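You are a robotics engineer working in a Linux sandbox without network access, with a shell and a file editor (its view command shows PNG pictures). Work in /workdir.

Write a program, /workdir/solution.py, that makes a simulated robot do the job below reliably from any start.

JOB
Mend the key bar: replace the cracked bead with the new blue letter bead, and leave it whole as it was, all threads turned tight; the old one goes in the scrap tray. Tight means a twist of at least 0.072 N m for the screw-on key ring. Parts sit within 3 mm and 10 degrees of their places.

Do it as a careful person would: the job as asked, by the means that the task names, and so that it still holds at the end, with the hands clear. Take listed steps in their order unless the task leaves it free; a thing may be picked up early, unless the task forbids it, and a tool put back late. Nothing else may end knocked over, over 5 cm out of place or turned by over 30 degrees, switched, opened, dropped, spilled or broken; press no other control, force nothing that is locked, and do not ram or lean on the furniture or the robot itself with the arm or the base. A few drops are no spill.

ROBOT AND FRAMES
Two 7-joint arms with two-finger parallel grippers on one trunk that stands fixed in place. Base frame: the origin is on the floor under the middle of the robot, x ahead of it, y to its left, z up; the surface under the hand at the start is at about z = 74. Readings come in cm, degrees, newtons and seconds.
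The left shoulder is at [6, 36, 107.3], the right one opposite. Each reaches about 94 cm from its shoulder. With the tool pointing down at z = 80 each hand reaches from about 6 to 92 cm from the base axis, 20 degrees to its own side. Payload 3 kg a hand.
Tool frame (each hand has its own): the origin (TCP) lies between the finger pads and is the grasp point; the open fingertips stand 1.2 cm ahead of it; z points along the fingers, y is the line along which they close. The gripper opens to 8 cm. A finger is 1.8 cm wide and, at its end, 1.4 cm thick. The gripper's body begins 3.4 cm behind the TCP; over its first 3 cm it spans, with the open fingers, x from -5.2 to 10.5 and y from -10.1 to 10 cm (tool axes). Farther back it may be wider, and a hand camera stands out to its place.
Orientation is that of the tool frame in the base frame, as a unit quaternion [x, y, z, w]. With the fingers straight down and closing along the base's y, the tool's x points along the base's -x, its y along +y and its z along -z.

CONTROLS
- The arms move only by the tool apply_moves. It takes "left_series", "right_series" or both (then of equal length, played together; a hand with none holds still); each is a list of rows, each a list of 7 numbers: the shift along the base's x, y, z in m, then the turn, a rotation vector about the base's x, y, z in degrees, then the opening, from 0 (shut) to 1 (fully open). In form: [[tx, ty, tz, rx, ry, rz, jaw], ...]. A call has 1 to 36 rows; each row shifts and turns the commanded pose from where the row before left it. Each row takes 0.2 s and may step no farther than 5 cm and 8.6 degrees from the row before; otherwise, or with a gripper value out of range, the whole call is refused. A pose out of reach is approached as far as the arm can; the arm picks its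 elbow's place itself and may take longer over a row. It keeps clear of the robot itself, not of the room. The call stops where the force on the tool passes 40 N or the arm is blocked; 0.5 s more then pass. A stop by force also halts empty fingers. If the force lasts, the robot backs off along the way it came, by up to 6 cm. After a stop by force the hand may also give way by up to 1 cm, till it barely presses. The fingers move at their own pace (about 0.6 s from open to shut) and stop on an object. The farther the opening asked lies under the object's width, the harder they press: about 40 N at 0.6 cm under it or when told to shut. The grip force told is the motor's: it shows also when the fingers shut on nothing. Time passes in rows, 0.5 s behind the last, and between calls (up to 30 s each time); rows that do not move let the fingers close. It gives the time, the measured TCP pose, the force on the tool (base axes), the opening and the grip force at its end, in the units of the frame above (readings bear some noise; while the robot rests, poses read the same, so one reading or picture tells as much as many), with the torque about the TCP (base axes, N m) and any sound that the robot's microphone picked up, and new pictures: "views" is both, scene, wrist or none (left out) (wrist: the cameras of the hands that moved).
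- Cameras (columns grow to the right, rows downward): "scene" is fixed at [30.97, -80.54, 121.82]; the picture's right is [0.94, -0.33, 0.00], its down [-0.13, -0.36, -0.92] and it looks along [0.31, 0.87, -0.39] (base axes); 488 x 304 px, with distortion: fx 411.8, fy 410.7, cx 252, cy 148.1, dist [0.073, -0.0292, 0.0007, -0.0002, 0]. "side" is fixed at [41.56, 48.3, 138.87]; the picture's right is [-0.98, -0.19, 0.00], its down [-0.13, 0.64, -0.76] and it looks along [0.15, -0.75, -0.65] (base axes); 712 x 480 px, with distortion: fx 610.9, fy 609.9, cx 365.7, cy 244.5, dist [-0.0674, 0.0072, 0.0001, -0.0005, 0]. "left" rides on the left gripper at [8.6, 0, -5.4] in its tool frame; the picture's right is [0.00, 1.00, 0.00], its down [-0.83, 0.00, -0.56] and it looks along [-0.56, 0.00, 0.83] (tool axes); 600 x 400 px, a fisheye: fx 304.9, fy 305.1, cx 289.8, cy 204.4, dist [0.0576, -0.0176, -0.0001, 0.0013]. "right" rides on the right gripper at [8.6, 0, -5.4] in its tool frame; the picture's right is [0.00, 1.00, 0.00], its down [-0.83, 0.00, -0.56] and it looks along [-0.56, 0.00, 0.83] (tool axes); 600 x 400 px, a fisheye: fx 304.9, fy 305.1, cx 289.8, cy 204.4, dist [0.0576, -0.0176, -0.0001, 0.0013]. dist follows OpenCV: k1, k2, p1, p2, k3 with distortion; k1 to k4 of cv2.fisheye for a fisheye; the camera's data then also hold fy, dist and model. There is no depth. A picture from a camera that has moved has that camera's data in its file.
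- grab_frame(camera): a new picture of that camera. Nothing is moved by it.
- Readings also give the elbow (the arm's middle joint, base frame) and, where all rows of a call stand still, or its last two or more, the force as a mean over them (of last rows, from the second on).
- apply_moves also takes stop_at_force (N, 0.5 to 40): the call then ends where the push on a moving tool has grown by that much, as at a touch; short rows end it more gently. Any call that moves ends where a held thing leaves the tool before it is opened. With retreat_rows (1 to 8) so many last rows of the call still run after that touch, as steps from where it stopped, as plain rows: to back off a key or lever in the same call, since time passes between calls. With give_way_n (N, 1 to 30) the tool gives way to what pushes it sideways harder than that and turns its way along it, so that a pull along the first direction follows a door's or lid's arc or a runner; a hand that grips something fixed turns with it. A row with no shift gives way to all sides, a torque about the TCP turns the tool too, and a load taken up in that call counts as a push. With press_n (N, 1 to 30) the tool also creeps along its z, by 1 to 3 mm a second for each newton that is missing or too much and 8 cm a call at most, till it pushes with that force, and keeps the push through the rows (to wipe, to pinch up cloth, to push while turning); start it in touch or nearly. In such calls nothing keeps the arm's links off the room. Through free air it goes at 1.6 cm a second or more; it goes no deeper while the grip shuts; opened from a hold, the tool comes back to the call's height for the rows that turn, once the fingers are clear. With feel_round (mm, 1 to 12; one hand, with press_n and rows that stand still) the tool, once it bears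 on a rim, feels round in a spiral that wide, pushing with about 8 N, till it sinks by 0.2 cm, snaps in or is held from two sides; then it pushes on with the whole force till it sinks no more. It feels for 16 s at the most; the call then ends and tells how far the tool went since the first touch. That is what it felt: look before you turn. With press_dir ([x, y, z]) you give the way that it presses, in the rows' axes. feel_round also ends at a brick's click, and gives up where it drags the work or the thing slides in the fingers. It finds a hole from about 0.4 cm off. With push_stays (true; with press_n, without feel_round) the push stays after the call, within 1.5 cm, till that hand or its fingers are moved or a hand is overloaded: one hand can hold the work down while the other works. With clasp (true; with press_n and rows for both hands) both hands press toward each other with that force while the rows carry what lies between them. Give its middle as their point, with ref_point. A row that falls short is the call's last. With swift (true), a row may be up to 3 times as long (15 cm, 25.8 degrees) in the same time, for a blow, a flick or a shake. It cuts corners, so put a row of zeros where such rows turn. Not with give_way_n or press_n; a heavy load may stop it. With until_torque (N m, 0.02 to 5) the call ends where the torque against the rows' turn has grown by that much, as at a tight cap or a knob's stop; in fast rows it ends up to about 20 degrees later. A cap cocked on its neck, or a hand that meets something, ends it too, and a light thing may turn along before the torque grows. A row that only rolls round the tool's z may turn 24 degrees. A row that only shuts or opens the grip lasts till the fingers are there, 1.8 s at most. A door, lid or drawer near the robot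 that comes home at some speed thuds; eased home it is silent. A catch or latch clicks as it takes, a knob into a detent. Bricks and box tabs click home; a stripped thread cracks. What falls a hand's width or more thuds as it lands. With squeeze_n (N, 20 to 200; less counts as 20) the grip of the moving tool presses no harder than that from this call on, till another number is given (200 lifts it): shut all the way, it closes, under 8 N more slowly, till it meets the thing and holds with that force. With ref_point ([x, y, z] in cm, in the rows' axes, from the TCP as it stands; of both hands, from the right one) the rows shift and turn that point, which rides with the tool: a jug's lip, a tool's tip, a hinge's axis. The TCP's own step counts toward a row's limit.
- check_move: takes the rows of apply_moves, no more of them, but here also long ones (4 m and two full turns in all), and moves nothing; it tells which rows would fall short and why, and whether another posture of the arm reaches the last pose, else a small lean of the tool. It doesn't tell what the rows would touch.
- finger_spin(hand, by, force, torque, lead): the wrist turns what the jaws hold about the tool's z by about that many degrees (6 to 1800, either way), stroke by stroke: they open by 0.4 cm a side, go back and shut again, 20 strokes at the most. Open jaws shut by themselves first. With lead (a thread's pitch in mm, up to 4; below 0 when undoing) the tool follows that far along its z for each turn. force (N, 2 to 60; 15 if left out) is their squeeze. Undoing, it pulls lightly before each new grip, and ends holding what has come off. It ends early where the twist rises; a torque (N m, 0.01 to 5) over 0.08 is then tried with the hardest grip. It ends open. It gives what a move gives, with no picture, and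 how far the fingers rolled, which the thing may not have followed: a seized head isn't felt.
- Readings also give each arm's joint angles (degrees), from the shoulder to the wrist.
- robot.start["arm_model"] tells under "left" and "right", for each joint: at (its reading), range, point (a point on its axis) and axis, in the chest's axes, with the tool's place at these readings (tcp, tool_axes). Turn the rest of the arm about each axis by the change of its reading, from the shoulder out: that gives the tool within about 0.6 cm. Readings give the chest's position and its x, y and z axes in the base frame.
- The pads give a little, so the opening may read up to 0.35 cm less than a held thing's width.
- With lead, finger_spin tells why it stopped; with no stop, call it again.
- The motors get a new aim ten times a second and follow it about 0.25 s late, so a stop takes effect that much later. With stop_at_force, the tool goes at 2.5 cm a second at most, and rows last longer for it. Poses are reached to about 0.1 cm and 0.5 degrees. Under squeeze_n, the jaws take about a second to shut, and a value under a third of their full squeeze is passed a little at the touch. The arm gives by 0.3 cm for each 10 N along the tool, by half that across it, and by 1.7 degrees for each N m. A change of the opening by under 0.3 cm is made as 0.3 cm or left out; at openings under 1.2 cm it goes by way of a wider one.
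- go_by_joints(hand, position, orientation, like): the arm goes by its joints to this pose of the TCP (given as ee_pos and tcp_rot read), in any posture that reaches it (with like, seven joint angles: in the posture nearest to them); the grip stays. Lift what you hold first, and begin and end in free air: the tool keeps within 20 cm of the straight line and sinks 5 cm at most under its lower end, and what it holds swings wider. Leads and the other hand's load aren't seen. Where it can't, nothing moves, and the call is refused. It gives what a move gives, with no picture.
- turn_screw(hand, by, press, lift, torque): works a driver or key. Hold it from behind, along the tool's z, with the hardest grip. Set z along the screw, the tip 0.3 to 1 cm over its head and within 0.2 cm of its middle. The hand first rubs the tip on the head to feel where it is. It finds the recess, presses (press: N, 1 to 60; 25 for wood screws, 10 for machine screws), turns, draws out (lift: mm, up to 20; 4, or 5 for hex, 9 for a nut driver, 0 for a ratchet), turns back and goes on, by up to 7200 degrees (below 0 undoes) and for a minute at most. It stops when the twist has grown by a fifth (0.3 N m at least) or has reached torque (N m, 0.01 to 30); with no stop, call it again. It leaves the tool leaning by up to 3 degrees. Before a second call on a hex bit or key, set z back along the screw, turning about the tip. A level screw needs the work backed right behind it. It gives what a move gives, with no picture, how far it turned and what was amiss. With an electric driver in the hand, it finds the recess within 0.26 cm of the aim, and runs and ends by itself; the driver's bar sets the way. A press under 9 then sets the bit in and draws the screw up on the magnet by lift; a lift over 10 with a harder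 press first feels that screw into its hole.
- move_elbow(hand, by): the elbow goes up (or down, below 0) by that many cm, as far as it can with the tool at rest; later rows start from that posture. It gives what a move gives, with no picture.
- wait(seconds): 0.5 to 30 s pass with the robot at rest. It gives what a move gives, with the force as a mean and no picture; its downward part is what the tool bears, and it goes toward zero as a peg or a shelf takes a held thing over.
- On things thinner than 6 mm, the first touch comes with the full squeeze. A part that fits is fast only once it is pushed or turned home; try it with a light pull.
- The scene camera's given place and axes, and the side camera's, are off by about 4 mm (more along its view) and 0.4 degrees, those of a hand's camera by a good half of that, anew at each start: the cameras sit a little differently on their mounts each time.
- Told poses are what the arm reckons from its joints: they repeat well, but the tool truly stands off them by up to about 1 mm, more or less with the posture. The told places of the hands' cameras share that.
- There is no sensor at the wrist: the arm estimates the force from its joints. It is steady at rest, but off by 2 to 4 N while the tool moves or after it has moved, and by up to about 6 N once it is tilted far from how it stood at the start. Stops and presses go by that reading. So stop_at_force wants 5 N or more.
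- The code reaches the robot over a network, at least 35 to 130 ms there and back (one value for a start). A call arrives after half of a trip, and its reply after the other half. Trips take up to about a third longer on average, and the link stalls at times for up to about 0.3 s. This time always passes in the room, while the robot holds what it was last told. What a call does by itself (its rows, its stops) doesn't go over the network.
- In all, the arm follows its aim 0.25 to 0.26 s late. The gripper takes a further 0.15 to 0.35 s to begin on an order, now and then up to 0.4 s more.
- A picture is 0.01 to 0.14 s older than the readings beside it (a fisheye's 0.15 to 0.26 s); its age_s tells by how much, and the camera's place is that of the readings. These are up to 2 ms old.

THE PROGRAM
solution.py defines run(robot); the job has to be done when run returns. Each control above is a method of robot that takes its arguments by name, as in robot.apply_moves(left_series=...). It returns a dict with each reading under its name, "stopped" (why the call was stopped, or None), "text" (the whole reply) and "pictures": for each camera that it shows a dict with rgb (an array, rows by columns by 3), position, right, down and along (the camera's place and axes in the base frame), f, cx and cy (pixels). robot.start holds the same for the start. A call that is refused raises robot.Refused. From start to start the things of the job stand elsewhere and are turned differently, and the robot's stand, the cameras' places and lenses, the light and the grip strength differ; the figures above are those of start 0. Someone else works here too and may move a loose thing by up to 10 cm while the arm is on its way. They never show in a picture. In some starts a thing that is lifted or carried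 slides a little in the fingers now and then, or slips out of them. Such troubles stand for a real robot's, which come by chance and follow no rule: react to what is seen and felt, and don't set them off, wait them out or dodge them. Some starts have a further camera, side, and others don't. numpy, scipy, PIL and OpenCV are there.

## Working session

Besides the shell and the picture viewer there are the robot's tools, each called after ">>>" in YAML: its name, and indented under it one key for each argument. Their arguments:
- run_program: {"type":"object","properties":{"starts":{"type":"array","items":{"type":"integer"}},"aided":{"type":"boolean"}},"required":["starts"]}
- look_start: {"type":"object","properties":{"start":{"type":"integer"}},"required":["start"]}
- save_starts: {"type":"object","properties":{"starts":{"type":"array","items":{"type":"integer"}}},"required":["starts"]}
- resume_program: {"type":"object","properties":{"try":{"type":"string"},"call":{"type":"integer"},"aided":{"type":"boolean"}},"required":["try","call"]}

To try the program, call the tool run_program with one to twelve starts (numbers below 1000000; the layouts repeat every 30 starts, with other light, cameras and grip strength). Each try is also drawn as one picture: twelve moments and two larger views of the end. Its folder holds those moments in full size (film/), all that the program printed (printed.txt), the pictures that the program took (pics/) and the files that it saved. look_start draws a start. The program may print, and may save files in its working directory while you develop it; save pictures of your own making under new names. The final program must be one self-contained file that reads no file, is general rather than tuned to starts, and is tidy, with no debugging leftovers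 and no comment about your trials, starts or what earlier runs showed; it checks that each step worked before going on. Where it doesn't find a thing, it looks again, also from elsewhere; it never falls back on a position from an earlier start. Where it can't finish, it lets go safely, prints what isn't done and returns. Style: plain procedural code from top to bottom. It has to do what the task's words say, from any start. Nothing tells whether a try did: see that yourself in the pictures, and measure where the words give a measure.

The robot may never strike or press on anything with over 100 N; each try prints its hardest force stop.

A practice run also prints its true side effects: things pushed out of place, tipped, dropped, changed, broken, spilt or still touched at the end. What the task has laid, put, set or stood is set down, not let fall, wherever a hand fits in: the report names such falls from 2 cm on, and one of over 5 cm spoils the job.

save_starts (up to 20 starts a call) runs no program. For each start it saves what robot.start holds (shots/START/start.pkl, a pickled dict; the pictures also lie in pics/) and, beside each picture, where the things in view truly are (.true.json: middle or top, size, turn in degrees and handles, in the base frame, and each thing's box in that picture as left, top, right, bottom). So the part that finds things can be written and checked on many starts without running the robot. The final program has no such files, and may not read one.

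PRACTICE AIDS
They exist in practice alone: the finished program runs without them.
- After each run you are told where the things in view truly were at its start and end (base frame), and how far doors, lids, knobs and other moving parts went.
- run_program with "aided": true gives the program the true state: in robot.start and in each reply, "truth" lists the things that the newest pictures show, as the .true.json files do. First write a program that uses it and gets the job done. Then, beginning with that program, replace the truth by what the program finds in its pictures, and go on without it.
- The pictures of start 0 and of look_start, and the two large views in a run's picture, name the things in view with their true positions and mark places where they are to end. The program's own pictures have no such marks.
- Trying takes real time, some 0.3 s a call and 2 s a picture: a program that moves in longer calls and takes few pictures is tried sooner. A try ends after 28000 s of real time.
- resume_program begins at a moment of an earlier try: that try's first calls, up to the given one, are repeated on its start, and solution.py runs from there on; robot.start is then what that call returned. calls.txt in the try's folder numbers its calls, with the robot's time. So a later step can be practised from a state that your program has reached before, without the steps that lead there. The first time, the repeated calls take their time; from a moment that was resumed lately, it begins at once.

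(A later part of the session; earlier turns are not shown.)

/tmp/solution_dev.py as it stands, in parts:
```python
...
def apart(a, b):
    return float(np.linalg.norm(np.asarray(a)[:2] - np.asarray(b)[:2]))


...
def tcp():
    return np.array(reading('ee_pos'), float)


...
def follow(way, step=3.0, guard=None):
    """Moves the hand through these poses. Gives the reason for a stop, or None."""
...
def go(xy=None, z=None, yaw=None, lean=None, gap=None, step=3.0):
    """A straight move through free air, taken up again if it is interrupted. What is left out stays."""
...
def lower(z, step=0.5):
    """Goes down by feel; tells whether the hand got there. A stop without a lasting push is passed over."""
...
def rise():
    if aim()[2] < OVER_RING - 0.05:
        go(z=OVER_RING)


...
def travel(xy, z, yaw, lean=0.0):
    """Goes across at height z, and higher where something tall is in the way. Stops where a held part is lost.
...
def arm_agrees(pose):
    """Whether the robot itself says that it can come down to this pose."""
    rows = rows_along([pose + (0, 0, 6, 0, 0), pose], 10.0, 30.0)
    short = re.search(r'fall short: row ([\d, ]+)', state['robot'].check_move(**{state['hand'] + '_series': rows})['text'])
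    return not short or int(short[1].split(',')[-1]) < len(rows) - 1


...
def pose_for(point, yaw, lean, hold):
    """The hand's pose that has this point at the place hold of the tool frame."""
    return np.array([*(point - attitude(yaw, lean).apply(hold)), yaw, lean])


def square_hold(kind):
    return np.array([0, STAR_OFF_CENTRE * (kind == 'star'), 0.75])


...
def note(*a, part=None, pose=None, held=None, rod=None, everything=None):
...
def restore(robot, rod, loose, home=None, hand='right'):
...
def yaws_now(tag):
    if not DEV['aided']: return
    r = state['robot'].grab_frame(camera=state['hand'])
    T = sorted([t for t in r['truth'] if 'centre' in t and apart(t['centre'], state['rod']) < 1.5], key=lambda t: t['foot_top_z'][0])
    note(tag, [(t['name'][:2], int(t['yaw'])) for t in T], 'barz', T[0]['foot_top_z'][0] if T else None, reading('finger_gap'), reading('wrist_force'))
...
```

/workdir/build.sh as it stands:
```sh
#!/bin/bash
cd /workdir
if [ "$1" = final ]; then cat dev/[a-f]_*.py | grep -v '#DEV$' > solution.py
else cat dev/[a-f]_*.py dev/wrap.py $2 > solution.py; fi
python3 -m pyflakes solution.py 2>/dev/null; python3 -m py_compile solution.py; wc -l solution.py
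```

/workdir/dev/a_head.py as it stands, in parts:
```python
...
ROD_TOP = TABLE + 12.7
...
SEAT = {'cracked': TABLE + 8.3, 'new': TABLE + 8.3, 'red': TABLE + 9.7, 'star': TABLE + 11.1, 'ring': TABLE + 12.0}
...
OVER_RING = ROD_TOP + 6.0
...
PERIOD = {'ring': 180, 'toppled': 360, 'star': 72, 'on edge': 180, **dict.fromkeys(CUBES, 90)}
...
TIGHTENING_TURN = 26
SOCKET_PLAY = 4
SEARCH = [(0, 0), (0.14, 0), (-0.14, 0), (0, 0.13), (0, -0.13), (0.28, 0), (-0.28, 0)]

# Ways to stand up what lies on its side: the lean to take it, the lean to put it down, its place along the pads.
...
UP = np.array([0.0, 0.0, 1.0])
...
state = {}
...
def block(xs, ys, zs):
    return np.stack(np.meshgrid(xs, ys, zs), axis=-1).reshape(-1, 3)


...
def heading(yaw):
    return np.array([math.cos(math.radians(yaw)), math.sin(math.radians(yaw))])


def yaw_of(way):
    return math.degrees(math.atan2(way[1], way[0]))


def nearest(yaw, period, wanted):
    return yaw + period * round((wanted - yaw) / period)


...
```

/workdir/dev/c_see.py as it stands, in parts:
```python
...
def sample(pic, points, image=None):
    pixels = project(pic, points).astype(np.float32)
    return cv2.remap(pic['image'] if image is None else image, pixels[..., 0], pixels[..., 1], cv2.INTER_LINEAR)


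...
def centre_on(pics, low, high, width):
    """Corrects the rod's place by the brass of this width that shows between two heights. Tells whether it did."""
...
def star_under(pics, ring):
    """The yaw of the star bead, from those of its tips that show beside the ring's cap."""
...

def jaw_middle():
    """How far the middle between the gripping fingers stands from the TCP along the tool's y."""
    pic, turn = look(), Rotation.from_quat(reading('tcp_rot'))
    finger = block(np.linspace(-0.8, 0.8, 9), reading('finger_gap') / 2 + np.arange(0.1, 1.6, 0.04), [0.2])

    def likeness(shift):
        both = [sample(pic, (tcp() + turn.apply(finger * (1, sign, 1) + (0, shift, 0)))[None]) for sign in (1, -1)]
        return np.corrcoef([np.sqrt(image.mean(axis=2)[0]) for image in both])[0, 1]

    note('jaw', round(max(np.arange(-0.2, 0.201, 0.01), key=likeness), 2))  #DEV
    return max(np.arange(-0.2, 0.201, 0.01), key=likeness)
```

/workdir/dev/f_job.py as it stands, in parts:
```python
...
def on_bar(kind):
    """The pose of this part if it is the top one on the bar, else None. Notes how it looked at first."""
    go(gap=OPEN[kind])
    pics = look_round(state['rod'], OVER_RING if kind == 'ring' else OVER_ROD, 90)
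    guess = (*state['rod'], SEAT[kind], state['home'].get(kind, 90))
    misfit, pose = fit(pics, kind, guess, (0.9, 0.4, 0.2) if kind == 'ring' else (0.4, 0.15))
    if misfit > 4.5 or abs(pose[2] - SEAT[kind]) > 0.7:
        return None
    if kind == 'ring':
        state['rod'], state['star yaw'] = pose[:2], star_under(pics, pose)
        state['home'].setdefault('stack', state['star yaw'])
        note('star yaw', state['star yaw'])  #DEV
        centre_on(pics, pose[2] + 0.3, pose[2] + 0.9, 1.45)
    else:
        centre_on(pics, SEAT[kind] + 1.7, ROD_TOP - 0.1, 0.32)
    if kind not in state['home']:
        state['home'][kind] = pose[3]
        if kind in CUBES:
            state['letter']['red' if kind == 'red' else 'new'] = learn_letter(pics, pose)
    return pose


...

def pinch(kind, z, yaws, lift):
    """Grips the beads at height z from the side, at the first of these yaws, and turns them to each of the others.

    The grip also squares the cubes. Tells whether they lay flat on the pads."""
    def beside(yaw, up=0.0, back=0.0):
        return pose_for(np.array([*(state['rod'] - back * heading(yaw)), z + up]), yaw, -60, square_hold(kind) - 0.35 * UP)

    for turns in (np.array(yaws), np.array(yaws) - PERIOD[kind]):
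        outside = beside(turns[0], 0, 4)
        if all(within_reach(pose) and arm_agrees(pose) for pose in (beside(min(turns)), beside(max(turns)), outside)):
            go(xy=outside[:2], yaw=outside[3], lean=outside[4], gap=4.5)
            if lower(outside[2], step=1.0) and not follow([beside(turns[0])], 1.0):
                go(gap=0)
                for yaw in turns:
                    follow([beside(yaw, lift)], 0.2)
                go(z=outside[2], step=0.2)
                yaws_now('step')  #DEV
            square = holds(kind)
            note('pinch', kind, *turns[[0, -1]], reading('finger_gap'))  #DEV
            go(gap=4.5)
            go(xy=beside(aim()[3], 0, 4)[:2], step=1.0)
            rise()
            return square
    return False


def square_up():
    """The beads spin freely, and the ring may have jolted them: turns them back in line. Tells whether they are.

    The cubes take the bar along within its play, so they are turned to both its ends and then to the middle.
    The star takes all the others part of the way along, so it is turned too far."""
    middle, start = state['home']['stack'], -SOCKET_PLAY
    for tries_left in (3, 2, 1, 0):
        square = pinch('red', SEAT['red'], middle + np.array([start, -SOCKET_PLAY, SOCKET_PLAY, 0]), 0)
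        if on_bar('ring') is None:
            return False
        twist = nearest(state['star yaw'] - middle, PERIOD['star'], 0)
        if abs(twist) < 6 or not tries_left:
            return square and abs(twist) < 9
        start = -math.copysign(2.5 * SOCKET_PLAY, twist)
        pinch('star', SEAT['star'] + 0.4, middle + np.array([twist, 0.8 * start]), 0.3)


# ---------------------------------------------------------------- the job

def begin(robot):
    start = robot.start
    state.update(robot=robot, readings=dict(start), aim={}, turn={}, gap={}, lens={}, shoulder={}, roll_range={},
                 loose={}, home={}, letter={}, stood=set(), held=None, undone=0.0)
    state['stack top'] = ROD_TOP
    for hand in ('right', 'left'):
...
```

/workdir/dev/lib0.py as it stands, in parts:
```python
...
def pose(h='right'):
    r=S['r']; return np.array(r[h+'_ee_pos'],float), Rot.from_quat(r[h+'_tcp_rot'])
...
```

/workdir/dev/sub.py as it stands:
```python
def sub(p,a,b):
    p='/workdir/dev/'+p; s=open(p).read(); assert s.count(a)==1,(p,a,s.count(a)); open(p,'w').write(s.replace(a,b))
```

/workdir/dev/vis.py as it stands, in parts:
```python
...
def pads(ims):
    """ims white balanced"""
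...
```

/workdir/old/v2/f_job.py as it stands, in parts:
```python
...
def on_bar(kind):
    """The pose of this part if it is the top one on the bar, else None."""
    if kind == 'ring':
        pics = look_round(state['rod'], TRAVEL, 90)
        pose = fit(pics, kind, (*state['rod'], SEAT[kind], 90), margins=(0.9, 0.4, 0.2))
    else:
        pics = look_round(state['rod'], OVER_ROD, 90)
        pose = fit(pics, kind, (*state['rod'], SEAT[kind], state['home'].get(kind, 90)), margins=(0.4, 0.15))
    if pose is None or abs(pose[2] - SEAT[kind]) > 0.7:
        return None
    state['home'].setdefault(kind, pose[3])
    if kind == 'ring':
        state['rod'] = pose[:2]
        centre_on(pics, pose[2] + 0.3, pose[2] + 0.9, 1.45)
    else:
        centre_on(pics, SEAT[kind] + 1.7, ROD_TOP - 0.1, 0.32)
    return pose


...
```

```bash
cd /workdir && cat > /tmp/e.py <<'E'
exec(open('/workdir/dev/sub.py').read())
sub('c_see.py','''def jaw_middle():''','''def lower_cubes(pics):
    """The yaw of the cubes that stay on the bar: the one at which the lines between their colours run level."""
    sheet = block(np.arange(-0.5, 0.51, 0.05), SEAT['new'] - np.arange(0.9, 3.4, 0.04), [0]).reshape(-1, 21, 3)

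    def sharpness(pic, yaw):
        facing = nearest(yaw, 90, yaw_of(pic['position'][:2] - state['rod']))
        image = sample(pic, sheet @ [[*heading(facing + 90), 0], UP, UP] + (*(state['rod'] + 0.7 * heading(facing)), 0))
        return np.sum(np.diff((image - image.mean(axis=2, keepdims=True)).mean(axis=1), axis=0) ** 2)

    return max(range(55, 126), key=lambda yaw: sum(sharpness(pic, yaw) for pic in pics))


def jaw_middle():''')
sub('f_job.py','''        state['rod'], state['star yaw'] = pose[:2], star_under(pics, pose)
        state['home'].setdefault('stack', state['star yaw'])
        note('star yaw', state['star yaw'])  #DEV
        centre_on(pics, pose[2] + 0.3, pose[2] + 0.9, 1.45)
''','''        state['rod'] = pose[:2]
        centre_on(pics, pose[2] + 0.3, pose[2] + 0.9, 1.45)
        state['stack'] = np.array([lower_cubes(pics), star_under(pics, pose)])
        state['home'].setdefault('stack', state['stack'])
        note('stack', state['stack'])  #DEV
''')
sub('f_job.py','''def pinch(kind, z, yaws, lift):
    """Grips the beads at height z from the side, at the first of these yaws, and turns them to each of the others.

    The grip also squares the cubes. Tells whether they lay flat on the pads."""
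''','''def pinch(kind, z, yaws, lifts):
    """Grips the beads at height z from the side, at the first of these yaws, and turns them to each of the others.

    Each turn is made lifted or pressed down by so much. The grip also squares the cubes.
    Tells whether they lay flat on the pads."""
''')
sub('f_job.py','''                for yaw in turns:
                    follow([beside(yaw, lift)], 0.2)
''','''                for before, yaw, lift in zip(turns, turns[1:], lifts):
                    follow([beside(before, lift), beside(yaw, lift)], 0.2)
''')
s=open('/workdir/dev/f_job.py').read()
a=s.index('def square_up():'); b=s.index('# ---------------------------------------------------------------- the job')
s=s[:a]+'''def square_up():
    """The beads spin freely, and the ring may have jolted them: turns them back in line. Tells whether they are.

    Pressed down, the upper cubes take the lower ones along, and the bar too within its play, so they are turned to
    both ends of that play and then to the middle. Lifted, they can be brought in line with the lower ones.
    The star takes all the others part of the way along, so it is turned too far."""
    middle, start, catch_up = state['home']['stack'][0], -SOCKET_PLAY, 0
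    for tries_left in (5, 4, 3, 2, 1, 0):
        square = pinch('red', SEAT['red'], middle + np.array([start, start + catch_up, -SOCKET_PLAY, SOCKET_PLAY, 0]),
                       [LIFTED if catch_up else PRESSED, PRESSED, PRESSED, PRESSED])
        if on_bar('ring') is None:
            return False
        cubes, star = state['stack'] - state['home']['stack']
        star = nearest(star, PERIOD['star'], 0)
        if max(abs(cubes), abs(star)) < 6 or not tries_left:
            return square and max(abs(cubes), abs(star)) < 10
        if abs(cubes) >= 5:
            start, catch_up = 0, cubes + math.copysign(SOCKET_PLAY / 2, cubes)
        else:
            start, catch_up = -math.copysign(2.5 * SOCKET_PLAY, star), 0
            pinch('star', SEAT['star'] + 0.4, middle + np.array([star, 0.8 * start]), [LIFTED])


'''+s[b:]
open('/workdir/dev/f_job.py','w').write(s)
sub('a_head.py','''SOCKET_PLAY = 4
''','''SOCKET_PLAY = 4
LIFTED, PRESSED = 0.3, -0.12
''')
E
python3 /tmp/e.py; grep -n -E 'fit ring| pinch | spin' runs/048_start128/log.txt | tail -5 | cut -c1-60
cat > dev/x_sq.py <<'E'
def DEVRUN(robot):
    restore(robot, (58.5, -11.56), {})
    state['stack top'] = ROD_TOP
    state['home']['stack'] = np.array([90, 90])
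    travel(state['rod'], OVER_RING, 90)
    on_bar('ring'); yaws_now('=== begin')
    note('=== result', square_up())
    for a, b in ((20, 1), (-16, 1), (12, 0), (-28, 1)):
        pinch('red', SEAT['red'], np.array([90, 90 + a, 90]), [PRESSED, LIFTED]) if b else pinch('red', SEAT['red'], np.array([90, 90 + a]), [PRESSED])
        on_bar('ring'); yaws_now('=== twisted')
        note('=== result', square_up())
E
./build.sh dev dev/x_sq.py
```

```text
109:619 #428 spin [ 58.52 -11.6   87.74 106.51  -0.39] the t
110:632 #431 spin [ 58.52 -11.59  87.74  97.54  -0.49] the t
111:641 #438 fit ring [ 58.49 -11.51  85.93  87.66] 1.6  ERR
117:655 #451 pinch red 85 89 1.38
118:668 #461 fit ring [ 58.52 -11.55  85.94  87.26] 0.8  ERR
1477 solution.py
```

>>> resume_program:
  try: "048_start128"
  call: 438
  aided: true

```text
start 128: the program ran to its end; ended at 1026 s after 314 calls; force stops 0; side effects: none; picture: runs/049_start128/film.png
truly, at the start (base frame, cm): bead bar middle [58.5, -11.5, 81.0], turned -90.0 degrees; flower bead middle [58.5, -11.5, 77.6], turned -90.0 degrees; letter bead middle [58.5, -11.5, 78.8], turned -90.0 degrees; letter bead middle [58.5, -11.5, 80.2], turned -90.0 degrees; letter bead middle [58.5, -11.5, 81.6], turned -90.0 degrees; letter bead middle [52.3, -18.2, 75.6], turned 78.0 degrees; letter bead middle [58.5, -11.5, 84.4], turned -90.0 degrees; star bead middle [58.6, -11.5, 85.5], turned -90.0 degrees; screw-on key ring middle [58.5, -11.6, 88.0], turned -90.0 degrees; cracked bead middle [58.5, -11.5, 83.0], turned -90.0 degrees; scrap tray top [56.5, 8.5, 74.4], turned -90.0 degrees; scrap tray middle [56.5, 8.5, 75.1], turned -90.0 degrees; spare bead middle [56.5, -29.7, 75.6], turned -100.0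 degrees; spare bead middle [58.7, -20.7, 75.6], turned -103.0 degrees; felt bead board middle [57.0, -27.4, 74.5], turned -104.0 degrees; capsule cup middle [45.5, -49.0, 75.3], turned -90.0 degrees
truly, at the end (base frame, cm): bead bar middle [58.5, -11.5, 81.0], turned -90.0 degrees; flower bead middle [58.5, -11.5, 77.6], turned -88.0 degrees; letter bead middle [58.5, -11.5, 78.8], turned -88.0 degrees; letter bead middle [58.5, -11.5, 80.2], turned -88.0 degrees; letter bead middle [58.5, -11.5, 81.6], turned -88.0 degrees; letter bead middle [58.4, -11.5, 83.0], turned 88.0 degrees; letter bead middle [58.4, -11.5, 84.4], turned -91.0 degrees; star bead middle [58.6, -11.5, 85.5], turned -93.0 degrees; screw-on key ring middle [58.5, -11.6, 88.0], turned -94.0 degrees; cracked bead middle [56.2, 8.4, 75.1], turned 180.0 degrees; scrap tray top [56.5, 8.5, 74.4], turned -90.0 degrees; spare bead middle [58.7, -20.7, 75.6], turned -103.0 degrees; felt bead board middle [57.0, -27.4, 74.5], turned -104.0 degrees; spare bead middle [56.5, -29.7, 75.6], turned -100.0 degrees; scrap tray middle [56.5, 8.5, 75.1], turned -90.0 degrees; leaflet middle [84.9, -16.0, 87.3], turned -98.0 degrees
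```

```bash
cd /workdir && grep -E 'step|===|stack|pinch|STOP|Error' runs/049_start128/log.txt | sed -E "s/\('//g; s/', //g; s/\),//g" | cut -c1-130
```

```text
664 #17 stack [82 84]
664 #18 === begin [be-91 fl-99 le-99 le-99 le-100 le88 le-94 st-95 sc-94)] barz 75.2 3.68 [1.5, 0.2, -0.3]
680 #31 step [be-90 fl-99 le-99 le-99 le-99 le90 le-90 st-91 sc-94)] barz 75.2 1.38 [1.7, 0.1, 2.6]
680 #31 pinch red 86 90 1.38
692 #41 stack [82 89]
709 #54 step [be-89 fl-96 le-96 le-96 le-96 le91 le-89 st-90 sc-93)] barz 75.2 1.38 [2.0, 0.1, 4.7]
709 #54 pinch red 90.0 90.0 1.38
721 #64 stack [84 89]
737 #77 step [be-90 fl-96 le-96 le-96 le-96 le90 le-90 st-90 sc-93)] barz 75.2 1.38 [0.1, 0.0, 4.7]
737 #77 pinch red 90.0 90.0 1.38
750 #87 stack [84 89]
766 #100 step [be-90 fl-97 le-97 le-97 le-97 le90 le-90 st-90 sc-93)] barz 75.2 1.38 [1.9, -0.8, 4.2]
766 #100 pinch red 90.0 90.0 1.38
778 #110 stack [83 90]
794 #123 step [be-90 fl-96 le-96 le-96 le-95 le90 le-90 st-91 sc-93)] barz 75.2 1.38 [1.5, 0.8, 5.9]
794 #123 pinch red 90.0 90.0 1.38
806 #133 stack [85 89]
806 #133 === result True
821 #144 step [be-94 fl-93 le-93 le-93 le-93 le90 le-90 st-90 sc-98)] barz 75.2 1.38 [0.5, 0.1, 2.3]
821 #144 pinch red 90 90 1.38
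834 #154 stack [88 90]
834 #155 === twisted [be-94 fl-93 le-93 le-93 le-93 le90 le-90 st-90 sc-97)] barz 75.2 3.68 [1.0, 0.1, 0.2]
850 #168 step [be-89 fl-88 le-88 le-88 le-88 le89 le-90 st-91 sc-93)] barz 75.2 1.38 [3.2, 0.0, 4.6]
850 #168 pinch red 86 90 1.38
862 #178 stack [90 87]
862 #178 === result True
876 #189 step [be-86 fl-88 le-88 le-88 le-88 le89 le-91 st-91 sc-90)] barz 75.2 1.38 [1.8, 0.0, 3.7]
876 #189 pinch red 90 90 1.38
888 #199 stack [90 88]
888 #200 === twisted [be-87 fl-88 le-88 le-88 le-88 le89 le-91 st-91 sc-90)] barz 75.2 3.68 [1.9, -1.2, 0.0]
904 #213 step [be-90 fl-90 le-90 le-89 le-90 le90 le-91 st-90 sc-94)] barz 75.2 1.38 [1.5, 0.2, 3.5]
904 #213 pinch red 86 90 1.38
916 #223 stack [90 90]
916 #223 === result True
929 #233 step [be-86 fl-79 le-79 le-78 le-78 le102 le-78 st-78 sc-90)] barz 75.2 1.38 [2.2, 0.2, 4.4]
929 #233 pinch red 90 102 1.38
941 #243 stack [ 99 103]
941 #244 === twisted [be-86 fl-79 le-79 le-79 le-78 le102 le-79 st-78 sc-90)] barz 75.2 3.68 [1.4, -0.8, 0.1]
957 #257 step [be-91 fl-89 le-89 le-89 le-89 le91 le-90 st-91 sc-94)] barz 75.2 1.38 [1.5, 0.4, 2.8]
957 #257 pinch red 86 90 1.38
969 #267 stack [90 87]
969 #267 === result True
984 #278 step [be-86 fl-85 le-85 le-85 le-85 le90 le-90 st-92 sc-90)] barz 75.3 1.38 [1.1, 0.6, 3.5]
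984 #278 pinch red 90 90 1.38
997 #288 stack [92 86]
997 #289 === twisted [be-88 fl-86 le-86 le-86 le-86 le89 le-92 st-94 sc-91)] barz 75.2 3.68 [1.2, -0.1, 0.2]
1012 #302 step [be-90 fl-88 le-88 le-88 le-88 le89 le-91 st-93 sc-93)] barz 75.2 1.38 [1.8, -0.1, 2.8]
1012 #302 pinch red 86 90 1.38
1025 #312 stack [90 86]
1025 #312 === result True
```

```bash
cd /workdir && cat > dev/x_sq.py <<'E'
def zs(tag):
    r = state['robot'].grab_frame(camera=state['hand'])
    T = sorted([t for t in r['truth'] if 'centre' in t and apart(t['centre'], state['rod']) < 1.5], key=lambda t: t['foot_top_z'][0])
    note('===', tag, ' '.join(f"{t['name'][:2]}{int(t['yaw'])}@{t['foot_top_z'][0]}" for t in T if t['foot_top_z'][0] < 77 or t['foot_top_z'][0] > 80.5), tcp()[2])
def DEVRUN(robot):
    restore(robot, (58.5, -11.56), {})
    state['stack top'] = ROD_TOP
    travel(state['rod'], OVER_RING, 90)
    on_bar('ring')
    def beside(yaw, up=0.0, back=0.0):
        return pose_for(np.array([*(state['rod'] - back * heading(yaw)), SEAT['red'] + up]), yaw, -60, square_hold('red') - 0.35 * UP)
    o = beside(90, 0, 4)
    go(xy=o[:2], yaw=o[3], lean=o[4], gap=4.5); lower(o[2], step=1.0); follow([beside(90)], 1.0); go(gap=0); zs('closed')
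    y = 90
    for lift, to in ((-.12, 110), (-.12, 90), (-.12, 70), (-.12, 90), (.3, 110), (.3, 90), (.3, 70), (.3, 90), (.7, 110), (.7, 90), (.7, 70), (.7, 90), (0, 90)):
        follow([beside(y, lift), beside(to, lift)], 0.2); y = to; zs(f'{lift} {to}')
    go(gap=4.5); go(xy=beside(90, 0, 4)[:2], step=1.0); rise()
    for rod in ((58.5, -11.5), (63.5, -21.5), (68.5, -6.5), (73.5, -1.5), (78.5, -1.5), (63.5, -6.5)):
        note('===', rod, [(yaw, lean) for yaw, lean in ((0, -55), (0, -60), (90, -60), (180, 60), (180, 70), (-90, 60), (180, -60))
                          for p in [pose_for(np.array([*rod, 82.3]), yaw, lean, UP * .4)] if arm_agrees(p)])
E
./build.sh dev dev/x_sq.py
```

```text
1486 solution.py
```

>>> resume_program:
  try: "048_start128"
  call: 438
  aided: true

```text
start 128: the program ran to its end; ended at 704 s after 95 calls; force stops 0; side effects: none; picture: runs/050_start128/film.png
truly, at the start (base frame, cm): bead bar middle [58.5, -11.5, 81.0], turned -90.0 degrees; flower bead middle [58.5, -11.5, 77.6], turned -90.0 degrees; letter bead middle [58.5, -11.5, 78.8], turned -90.0 degrees; letter bead middle [58.5, -11.5, 80.2], turned -90.0 degrees; letter bead middle [58.5, -11.5, 81.6], turned -90.0 degrees; letter bead middle [52.3, -18.2, 75.6], turned 78.0 degrees; letter bead middle [58.5, -11.5, 84.4], turned -90.0 degrees; star bead middle [58.6, -11.5, 85.5], turned -90.0 degrees; screw-on key ring middle [58.5, -11.6, 88.0], turned -90.0 degrees; cracked bead middle [58.5, -11.5, 83.0], turned -90.0 degrees; scrap tray top [56.5, 8.5, 74.4], turned -90.0 degrees; scrap tray middle [56.5, 8.5, 75.1], turned -90.0 degrees; spare bead middle [56.5, -29.7, 75.6], turned -100.0 degrees; spare bead middle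 [58.7, -20.7, 75.6], turned -103.0 degrees; felt bead board middle [57.0, -27.4, 74.5], turned -104.0 degrees; capsule cup middle [45.5, -49.0, 75.3], turned -90.0 degrees
truly, at the end (base frame, cm): bead bar middle [58.5, -11.5, 81.0], turned -87.0 degrees; flower bead middle [58.5, -11.5, 77.6], turned -83.0 degrees; letter bead middle [58.5, -11.5, 78.8], turned -83.0 degrees; letter bead middle [58.5, -11.5, 80.2], turned -83.0 degrees; letter bead middle [58.5, -11.5, 81.6], turned -83.0 degrees; letter bead middle [58.5, -11.6, 83.0], turned 90.0 degrees; letter bead middle [58.5, -11.6, 84.4], turned -90.0 degrees; star bead middle [58.6, -11.6, 85.5], turned -91.0 degrees; screw-on key ring middle [58.5, -11.6, 88.0], turned -90.0 degrees; cracked bead middle [56.2, 8.4, 75.1], turned 180.0 degrees; scrap tray top [56.5, 8.5, 74.4], turned -90.0 degrees; spare bead middle [58.7, -20.7, 75.6], turned -103.0 degrees; felt bead board middle [57.0, -27.4, 74.5], turned -104.0 degrees; spare bead middle [56.5, -29.7, 75.6], turned -100.0 degrees; leaflet middle [84.9, -16.0, 87.3], turned -98.0 degrees; scrap tray middle [56.5, 8.5, 75.1], turned -90.0 degrees
```

```bash
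cd /workdir && grep -E '===|STOP|Error|SHORT' runs/050_start128/log.txt | cut -c1-170
```

```text
674 #22 === closed be-88@75.2 le-97@80.9 le91@82.3 le-89@83.7 st-90@85.1 sc-91@86.0 83.87
675 #24 === -0.12 110 be-86@75.2 le-85@80.8 le111@82.2 le-69@83.6 st-70@85.0 sc-90@86.0 83.84
677 #26 === -0.12 90 be-94@75.2 le-97@80.8 le91@82.2 le-89@83.6 st-90@85.0 sc-98@86.0 83.85
679 #28 === -0.12 70 be-94@75.2 le-108@80.8 le70@82.2 le-109@83.6 st-111@85.0 sc-97@86.0 83.85
680 #30 === -0.12 90 be-86@75.2 le-89@80.8 le91@82.2 le-89@83.6 st-91@85.0 sc-89@86.0 83.82
682 #32 === 0.3 110 be-86@75.5 le-77@81.1 le111@82.5 le-69@83.9 st-71@85.3 sc-90@86.2 84.12
684 #34 === 0.3 90 be-94@75.5 le-91@81.2 le90@82.6 le-90@84.0 st-91@85.4 sc-97@86.3 84.21
685 #36 === 0.3 70 be-94@75.5 le-99@81.2 le71@82.6 le-109@84.0 st-111@85.4 sc-97@86.3 84.18
687 #38 === 0.3 90 be-86@75.5 le-84@81.2 le90@82.6 le-90@84.0 st-91@85.4 sc-90@86.3 84.19
688 #40 === 0.7 110 be-86@75.9 le-68@81.6 le111@83.0 le-69@84.4 st-71@85.8 sc-90@86.7 84.61
690 #42 === 0.7 90 be-94@75.9 le-84@81.6 le91@83.0 le-89@84.4 st-90@85.8 sc-97@86.7 84.57
692 #44 === 0.7 70 be-94@75.9 le-95@81.6 le71@83.0 le-109@84.4 st-111@85.8 sc-97@86.7 84.61
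693 #46 === 0.7 90 be-86@75.9 le-83@81.6 le91@83.0 le-89@84.4 st-91@85.8 sc-90@86.7 84.56
695 #48 === 0 90 be-86@75.2 le-83@80.9 le90@82.3 le-90@83.7 st-91@85.1 sc-90@86.0 83.9
699 #58 === (58.5, -11.5) [(0, -55), (0, -60), (90, -60), (180, 60), (180, 70), (-90, 60), (180, -60)]
699 #65 === (63.5, -21.5) [(0, -55), (0, -60), (90, -60), (180, 60), (180, 70), (-90, 60)]
699 #72 === (68.5, -6.5) [(0, -55), (0, -60), (90, -60), (180, 60), (180, 70), (-90, 60)]
699 #79 === (73.5, -1.5) [(0, -55), (0, -60), (90, -60), (180, 60), (180, 70), (-90, 60)]
699 #86 === (78.5, -1.5) [(0, -55), (0, -60), (90, -60), (180, 60), (180, 70), (-90, 60)]
699 #93 === (63.5, -6.5) [(0, -55), (0, -60), (90, -60), (180, 60), (180, 70), (-90, 60)]
```

```bash
cd /workdir && cat dev/f_job.py && cat build.sh && cat dev/x_sq.py
```

```text
# ---------------------------------------------------------------- the bar

def find_things():
    """Finds the bar, the card behind it, the tray and the new bead, before anything is taken apart."""
    views = []
    for shift in (0, 14, -14):
        views += survey(0, shift)
        stars = sightings(views, 'star over red', SEAT['star'] + 0.4)
        rods = [ring for ring in sightings(views, 'ring', SEAT['ring'] + 1.3) if any(apart(ring, star) < 2.2 for star in stars)]
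        if not rods:
            continue
        state.update(rod=rods[0], views=views)
        state['card'] = find_card(views)
        state['tray'] = find_tray(views, state['rod'] + (0, 3), 32)
        beads = [bead for bead in sightings(views, 'new', TABLE + 1.1) if before_card(bead) > -0.5 and apart(bead, rods[0]) < 48]
        note('things', rods, state['card'], beads, everything=1)  #DEV
        if beads and state['tray'] is not None:
            beads.sort(key=lambda bead: apart(bead, rods[0]) < 6)
            state['loose']['new'] = np.array([*beads[0], TABLE, 90])
            state['others'] = [place for kind in ('ring', 'star', 'red') for place in sightings(views, kind, TABLE + 1.3)
                               if apart(place, beads[0]) > 2 and apart(place, rods[0]) > 6]
            return
    raise RuntimeError('the bar, the tray or the new bead is not to be seen')


def on_bar(kind):
    """The pose of this part if it is the top one on the bar, else None. Notes how it looked at first."""
    go(gap=OPEN[kind])
    pics = look_round(state['rod'], OVER_RING if kind == 'ring' else OVER_ROD, 90)
    guess = (*state['rod'], SEAT[kind], state['home'].get(kind, 90))
    misfit, pose = fit(pics, kind, guess, (0.9, 0.4, 0.2) if kind == 'ring' else (0.4, 0.15))
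    if misfit > 4.5 or abs(pose[2] - SEAT[kind]) > 0.7:
        return None
    if kind == 'ring':
        state['rod'] = pose[:2]
        centre_on(pics, pose[2] + 0.3, pose[2] + 0.9, 1.45)
        state['stack'] = np.array([lower_cubes(pics), star_under(pics, pose)])
        state['home'].setdefault('stack', state['stack'])
        note('stack', state['stack'])  #DEV
    else:
        centre_on(pics, SEAT[kind] + 1.7, ROD_TOP - 0.1, 0.32)
    if kind not in state['home']:
        state['home'][kind] = pose[3]
        if kind in CUBES:
            state['letter']['red' if kind == 'red' else 'new'] = learn_letter(pics, pose)
    return pose


def grip_on_bar(kind, yaw, z):
    """Comes down round the top part on the bar and shuts the jaws. Tells whether they hold it; if not they open."""
    xy = state['rod'] - square_hold(kind)[1] * heading(yaw + 90)
    go(xy=xy, yaw=yaw, gap=OPEN[kind])
    settle(xy)
    if lower(z):
        go(gap=0)
    note('gripped', kind, reading('finger_gap'), reading('grip_force'), tcp(), held=kind)  #DEV
    if not holds(kind):
        go(gap=OPEN[kind])
    return holds(kind)


def regrip_cap(z):
    """Shuts the jaws on the ring's cap, with the pads along the hoop; looks anew if need be. Tells whether they hold it."""
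    go(gap=0)
    for _ in range(3):
        if holds('ring'):
            break
        ring = on_bar('ring')
        if ring is not None:
            grip_on_bar('ring', ring[3], z)
    return holds('ring')


def bar_follows():
    """Lifts the gripped ring a little, in two steps, and tells whether the beads rose with it. If so, sets the bar back."""
    across, heights, start = np.arange(-0.55, 0.56, 0.05), np.arange(SEAT['new'] - 2.5, SEAT['red'] + 0.2, 0.05), aim()[2]
    before = side_view(look(), across, heights, 0.7)[0]
    for lift in (0.6, 1.2):
        go(z=start + lift, step=0.2)
        if not holds('ring'):
            return False
        pic = look()
        risen = min(np.arange(-0.1, lift + 0.3, 0.05), key=lambda up: np.abs(side_view(pic, across, heights + up, 0.7)[0] - before).mean())
        note('lift test', round(risen, 2), lift, reading('finger_gap'), held='ring')  #DEV
        if risen > 0.33:
            lower(start, step=0.2)
            return True
    return False


def unscrew_ring():
    """Undoes the gripped ring by half turns till it lifts off the bar or is lost."""
    for _ in range(20):
        state['undone'] = min(state['undone'] + (180 - aim()[3]) / 360 * PITCH, THREAD_START - SEAT['ring'])
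        go(yaw=180)
        if state['undone'] > 0.7 * (THREAD_START - SEAT['ring']) and not bar_follows():
            note('off after', _ * 180)  #DEV
            return
        go(gap=OPEN['ring'])
        go(z=SEAT['ring'] + GRIP_HEIGHT['ring'] + state['undone'])
        go(yaw=0)
        if not regrip_cap(aim()[2]):
            return
    raise RuntimeError('the key ring does not come off')


def take_off(kind):
    """Takes the top part off the bar and puts it down: the cracked bead in the tray, any other on the table."""
    for _ in range(6):
        pose = on_bar(kind)
        if pose is None and kind in state['loose']:
            locate(kind)
            return
        if pose is None or not grip_on_bar(kind, pose[3], SEAT[kind] + GRIP_HEIGHT[kind] + state['undone'] * (kind == 'ring')):
            continue
        state['loose'][kind], state['stack top'] = np.array([*state['rod'], TABLE, 90]), SEAT[kind]
        if kind == 'ring':
            unscrew_ring()
        if holds(kind):
            state['held'] = kind
            go(z=OVER_ROD, step=0.7)
            if lay_in_tray() if kind == 'cracked' else park(kind):
                return
    raise RuntimeError(f'the {NAME[kind]} could not be taken off the bar')


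def aims_at_rod(kind, yaw):
    """Brings the held part over the rod, again and again a little aside; yields the part's offset in the jaws."""
    travel(state['rod'], LOW, yaw)
    aside, z = square_hold(kind)[1] + jaw_middle(), ROD_TOP + GRIP_HEIGHT[kind] + 1.0
    for along, across in SEARCH:
        if not carries(kind) or not holds(kind):
            return
        target = state['rod'] + along * heading(yaw) + (across - aside) * heading(yaw + 90)
        go(z=max(aim()[2], z))
        go(xy=target, z=z, yaw=yaw)
        settle(target)
        note('aim', kind, along, across, tcp(), held=kind)  #DEV
        yield aside


def straighten(kind):
    """Tells whether the bead sits on the bar, and turns it back if it is twisted."""
    for attempt in range(3):
        pose = on_bar(kind)
        if pose is None:
            return False
        if abs(pose[3] - state['home'][kind]) < 4.5 and pose[2] < SEAT[kind] + 0.35:
            break
        if attempt < 2 and grip_on_bar(kind, pose[3], pose[2] + GRIP_HEIGHT[kind]):
            go(z=aim()[2] + 0.2)
            go(yaw=state['home'][kind])
            lower(SEAT[kind] + GRIP_HEIGHT[kind], step=0.15)
    return True


def thread_bead(kind):
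    """Puts a bead on the rod, down on the one below and turned as it was."""
    entry, seat = ROD_TOP + GRIP_HEIGHT[kind], SEAT[kind] + GRIP_HEIGHT[kind]
    for _ in range(6):
        fetch(kind)
        for _ in aims_at_rod(kind, state['home'][kind]):
            lower(entry - 0.6, step=0.15)
            note('entry', round(tcp()[2] - entry, 2), reading('wrist_force'), held=kind)  #DEV
            if tcp()[2] < entry - 0.45 and carries(kind):
                if lower(seat + 0.7):
                    lower(seat, step=0.15)
                note('seat', round(tcp()[2] - seat, 2), reading('wrist_force'), held=kind)  #DEV
                let_lie(kind)
                break
        if carries(kind):
            park(kind)
        elif apart(state['loose'][kind], state['rod']) < 5 and straighten(kind):
            del state['loose'][kind]
            state['stack top'] = SEAT[kind] + 1.4
            return
    raise RuntimeError(f'the {NAME[kind]} could not be threaded')


def start_thread():
    """Sets the held ring on the rod and turns it with a light push. Tells whether the thread has caught."""
    first = nearest(state['home']['ring'] + TIGHTENING_TURN, 180, 110)
    last = max(first - 180, bearing(state['rod']) - 95)
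    for aside in aims_at_rod('ring', first):
        lower(THREAD_START + GRIP_HEIGHT['ring'] - 0.3, step=0.1)
        note('entry', round(tcp()[2] - ROD_TOP - GRIP_HEIGHT['ring'], 2), reading('wrist_force'), held='ring')  #DEV
        go(z=tcp()[2] - 0.15)
        go(xy=aim()[:2] + aside * (heading(first + 90) - heading(last + 90)), z=aim()[2] - PITCH / 2, yaw=last)
        note('turned', round(tcp()[2] - ROD_TOP - GRIP_HEIGHT['ring'], 2), reading('wrist_force'), held='ring')  #DEV
        go(z=tcp()[2])
        if not holds('ring') or bar_follows() or not holds('ring'):
            state['held'] = None
            return True
    return False


def tighten_ring():
    """Screws the ring down by half turns till the twist has twice in a row reached its measure. Tells whether it did."""
    hand, firm, z = state['hand'], 0, SEAT['ring'] + GRIP_HEIGHT['ring'] + 0.1
    for _ in range(30):
        if aim()[3] < 25:
            go(gap=OPEN['ring'])
            go(xy=state['rod'], z=z, lean=0)
            go(yaw=aim()[3] + 180)
        if not regrip_cap(z):
            return False
        reply = state['robot'].finger_spin(hand=hand, by=max(min(aim()[3], 180), 6), force=30, torque=TIGHT, lead=10 * PITCH)
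        state['readings'].update(reply)
        take_aim_from_readings()
        state['gap'][hand] = reading('finger_gap')
        note('spin', aim(), reply['stopped'], reply['text'].split('\n')[-3:], held='ring')  #DEV
        firm = firm + 1 if 'twist' in (reply['stopped'] or '') else 0
        if firm == 2:
            return True
    return False


def ring_is_home():
    """Tells whether the tight ring sits down on the beads. If it stopped short of its old heading, turns it on to that."""
    for tries_left in (2, 1, 0):
        ring = on_bar('ring')
        if ring is None or ring[2] > SEAT['ring'] + 0.3:
            return False
        short = (ring[3] - state['home']['ring'] + SOCKET_PLAY) % 180
        if not tries_left or not 5 < short < 55:
            return True
        if grip_on_bar('ring', ring[3], SEAT['ring'] + GRIP_HEIGHT['ring'] + 0.1):
            go(yaw=ring[3] - short - 2)
            note('turned on', round(short), held='ring')  #DEV


def screw_ring_on():
    for _ in range(5):
        fetch('ring')
        if start_thread() and tighten_ring() and ring_is_home():
            del state['loose']['ring']
            return
        if not park('ring'):
            take_off('ring')
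    raise RuntimeError('the key ring does not turn tight')


def pinch(kind, z, yaws, lifts):
    """Grips the beads at height z from the side, at the first of these yaws, and turns them to each of the others.

    Each turn is made lifted or pressed down by so much. The grip also squares the cubes.
    Tells whether they lay flat on the pads."""
    def beside(yaw, up=0.0, back=0.0):
        return pose_for(np.array([*(state['rod'] - back * heading(yaw)), z + up]), yaw, -60, square_hold(kind) - 0.35 * UP)

    for turns in (np.array(yaws), np.array(yaws) - PERIOD[kind]):
        outside = beside(turns[0], 0, 4)
        if all(within_reach(pose) and arm_agrees(pose) for pose in (beside(min(turns)), beside(max(turns)), outside)):
            go(xy=outside[:2], yaw=outside[3], lean=outside[4], gap=4.5)
            if lower(outside[2], step=1.0) and not follow([beside(turns[0])], 1.0):
                go(gap=0)
                for before, yaw, lift in zip(turns, turns[1:], lifts):
                    follow([beside(before, lift), beside(yaw, lift)], 0.2)
                go(z=outside[2], step=0.2)
                yaws_now('step')  #DEV
            square = holds(kind)
            note('pinch', kind, *turns[[0, -1]], reading('finger_gap'))  #DEV
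            go(gap=4.5)
            go(xy=beside(aim()[3], 0, 4)[:2], step=1.0)
            rise()
            return square
    return False


def square_up():
    """The beads spin freely, and the ring may have jolted them: turns them back in line. Tells whether they are.

    Pressed down, the upper cubes take the lower ones along, and the bar too within its play, so they are turned to
    both ends of that play and then to the middle. Lifted, they can be brought in line with the lower ones.
    The star takes all the others part of the way along, so it is turned too far."""
    middle, start, catch_up = state['home']['stack'][0], -SOCKET_PLAY, 0
    for tries_left in (5, 4, 3, 2, 1, 0):
        square = pinch('red', SEAT['red'], middle + np.array([start, start + catch_up, -SOCKET_PLAY, SOCKET_PLAY, 0]),
                       [LIFTED if catch_up else PRESSED, PRESSED, PRESSED, PRESSED])
        if on_bar('ring') is None:
            return False
        cubes, star = state['stack'] - state['home']['stack']
        star = nearest(star, PERIOD['star'], 0)
        if max(abs(cubes), abs(star)) < 6 or not tries_left:
            return square and max(abs(cubes), abs(star)) < 10
        if abs(cubes) >= 5:
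            start, catch_up = 0, cubes + math.copysign(SOCKET_PLAY / 2, cubes)
        else:
            start, catch_up = -math.copysign(2.5 * SOCKET_PLAY, star), 0
            pinch('star', SEAT['star'] + 0.4, middle + np.array([star, 0.8 * start]), [LIFTED])


# ---------------------------------------------------------------- the job

def begin(robot):
    start = robot.start
    state.update(robot=robot, readings=dict(start), aim={}, turn={}, gap={}, lens={}, shoulder={}, roll_range={},
                 loose={}, home={}, letter={}, stood=set(), held=None, undone=0.0)
    state['stack top'] = ROD_TOP
    for hand in ('right', 'left'):
        arm = start['arm_model'][hand]
        state['hand'], state['gap'][hand] = hand, 8.0
        state['shoulder'][hand] = np.add(arm['point'][1], start['chest position'])
        state['roll_range'][hand] = arm['range'][6]
        take_aim_from_readings()


def mend(todo):
    """Does the steps in order and strikes each off the list when it is done."""
    rest()
    state['hand'] = 'right'
    find_things()
    for kind in ('ring', 'star', 'red', 'cracked'):
        take_off(kind)
    todo.pop(0)
    see_to_scrap()
    todo.pop(0)
    beads = ('new', 'red', 'star')
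    state['home'].update(dict.fromkeys(beads, np.median([state['home'][kind] for kind in ('cracked', 'red', 'star')])))
    centre_on(look_round(state['rod'], OVER_ROD, 90), SEAT['new'] + 2.0, ROD_TOP - 0.1, 0.32)
    for kind in beads:
        thread_bead(kind)
        todo.pop(0)
    screw_ring_on()
    todo.pop(0)
    if square_up():
        todo.pop(0)


def let_go():
    """Puts down whatever is held and takes the hand away."""
    if state['held']:
        park(state['held'])
    go(gap=max(state['gap'][state['hand']], OPEN['ring']))
    rest()


def run(robot):
    todo = ['take the cracked bead off', 'lay it in the scrap tray', 'thread the new bead', 'put the red bead back',
            'put the star bead back', 'screw the key ring on tight', 'turn the beads in line']
    begin(robot)
    try:
        mend(todo)
    except Exception as trouble:
        import traceback; note(traceback.format_exc())  #DEV
        print(f'Stopped: {trouble}.')
    try:
        let_go()
    except Exception as trouble:
        print(f'The hand is not clear: {trouble}.')
    print('Not done: ' + '; '.join(todo) + '.' if todo else 'The key bar is mended.')
#!/bin/bash
cd /workdir
if [ "$1" = final ]; then cat dev/[a-f]_*.py | grep -v '#DEV$' > solution.py
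else cat dev/[a-f]_*.py dev/wrap.py $2 > solution.py; fi
python3 -m pyflakes solution.py 2>/dev/null; python3 -m py_compile solution.py; wc -l solution.py
def zs(tag):
    r = state['robot'].grab_frame(camera=state['hand'])
    T = sorted([t for t in r['truth'] if 'centre' in t and apart(t['centre'], state['rod']) < 1.5], key=lambda t: t['foot_top_z'][0])
    note('===', tag, ' '.join(f"{t['name'][:2]}{int(t['yaw'])}@{t['foot_top_z'][0]}" for t in T if t['foot_top_z'][0] < 77 or t['foot_top_z'][0] > 80.5), tcp()[2])
def DEVRUN(robot):
    restore(robot, (58.5, -11.56), {})
    state['stack top'] = ROD_TOP
    travel(state['rod'], OVER_RING, 90)
    on_bar('ring')
    def beside(yaw, up=0.0, back=0.0):
        return pose_for(np.array([*(state['rod'] - back * heading(yaw)), SEAT['red'] + up]), yaw, -60, square_hold('red') - 0.35 * UP)
    o = beside(90, 0, 4)
    go(xy=o[:2], yaw=o[3], lean=o[4], gap=4.5); lower(o[2], step=1.0); follow([beside(90)], 1.0); go(gap=0); zs('closed')
    y = 90
    for lift, to in ((-.12, 110), (-.12, 90), (-.12, 70), (-.12, 90), (.3, 110), (.3, 90), (.3, 70), (.3, 90), (.7, 110), (.7, 90), (.7, 70), (.7, 90), (0, 90)):
        follow([beside(y, lift), beside(to, lift)], 0.2); y = to; zs(f'{lift} {to}')
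    go(gap=4.5); go(xy=beside(90, 0, 4)[:2], step=1.0); rise()
    for rod in ((58.5, -11.5), (63.5, -21.5), (68.5, -6.5), (73.5, -1.5), (78.5, -1.5), (63.5, -6.5)):
        note('===', rod, [(yaw, lean) for yaw, lean in ((0, -55), (0, -60), (90, -60), (180, 60), (180, 70), (-90, 60), (180, -60))
                          for p in [pose_for(np.array([*rod, 82.3]), yaw, lean, UP * .4)] if arm_agrees(p)])
```

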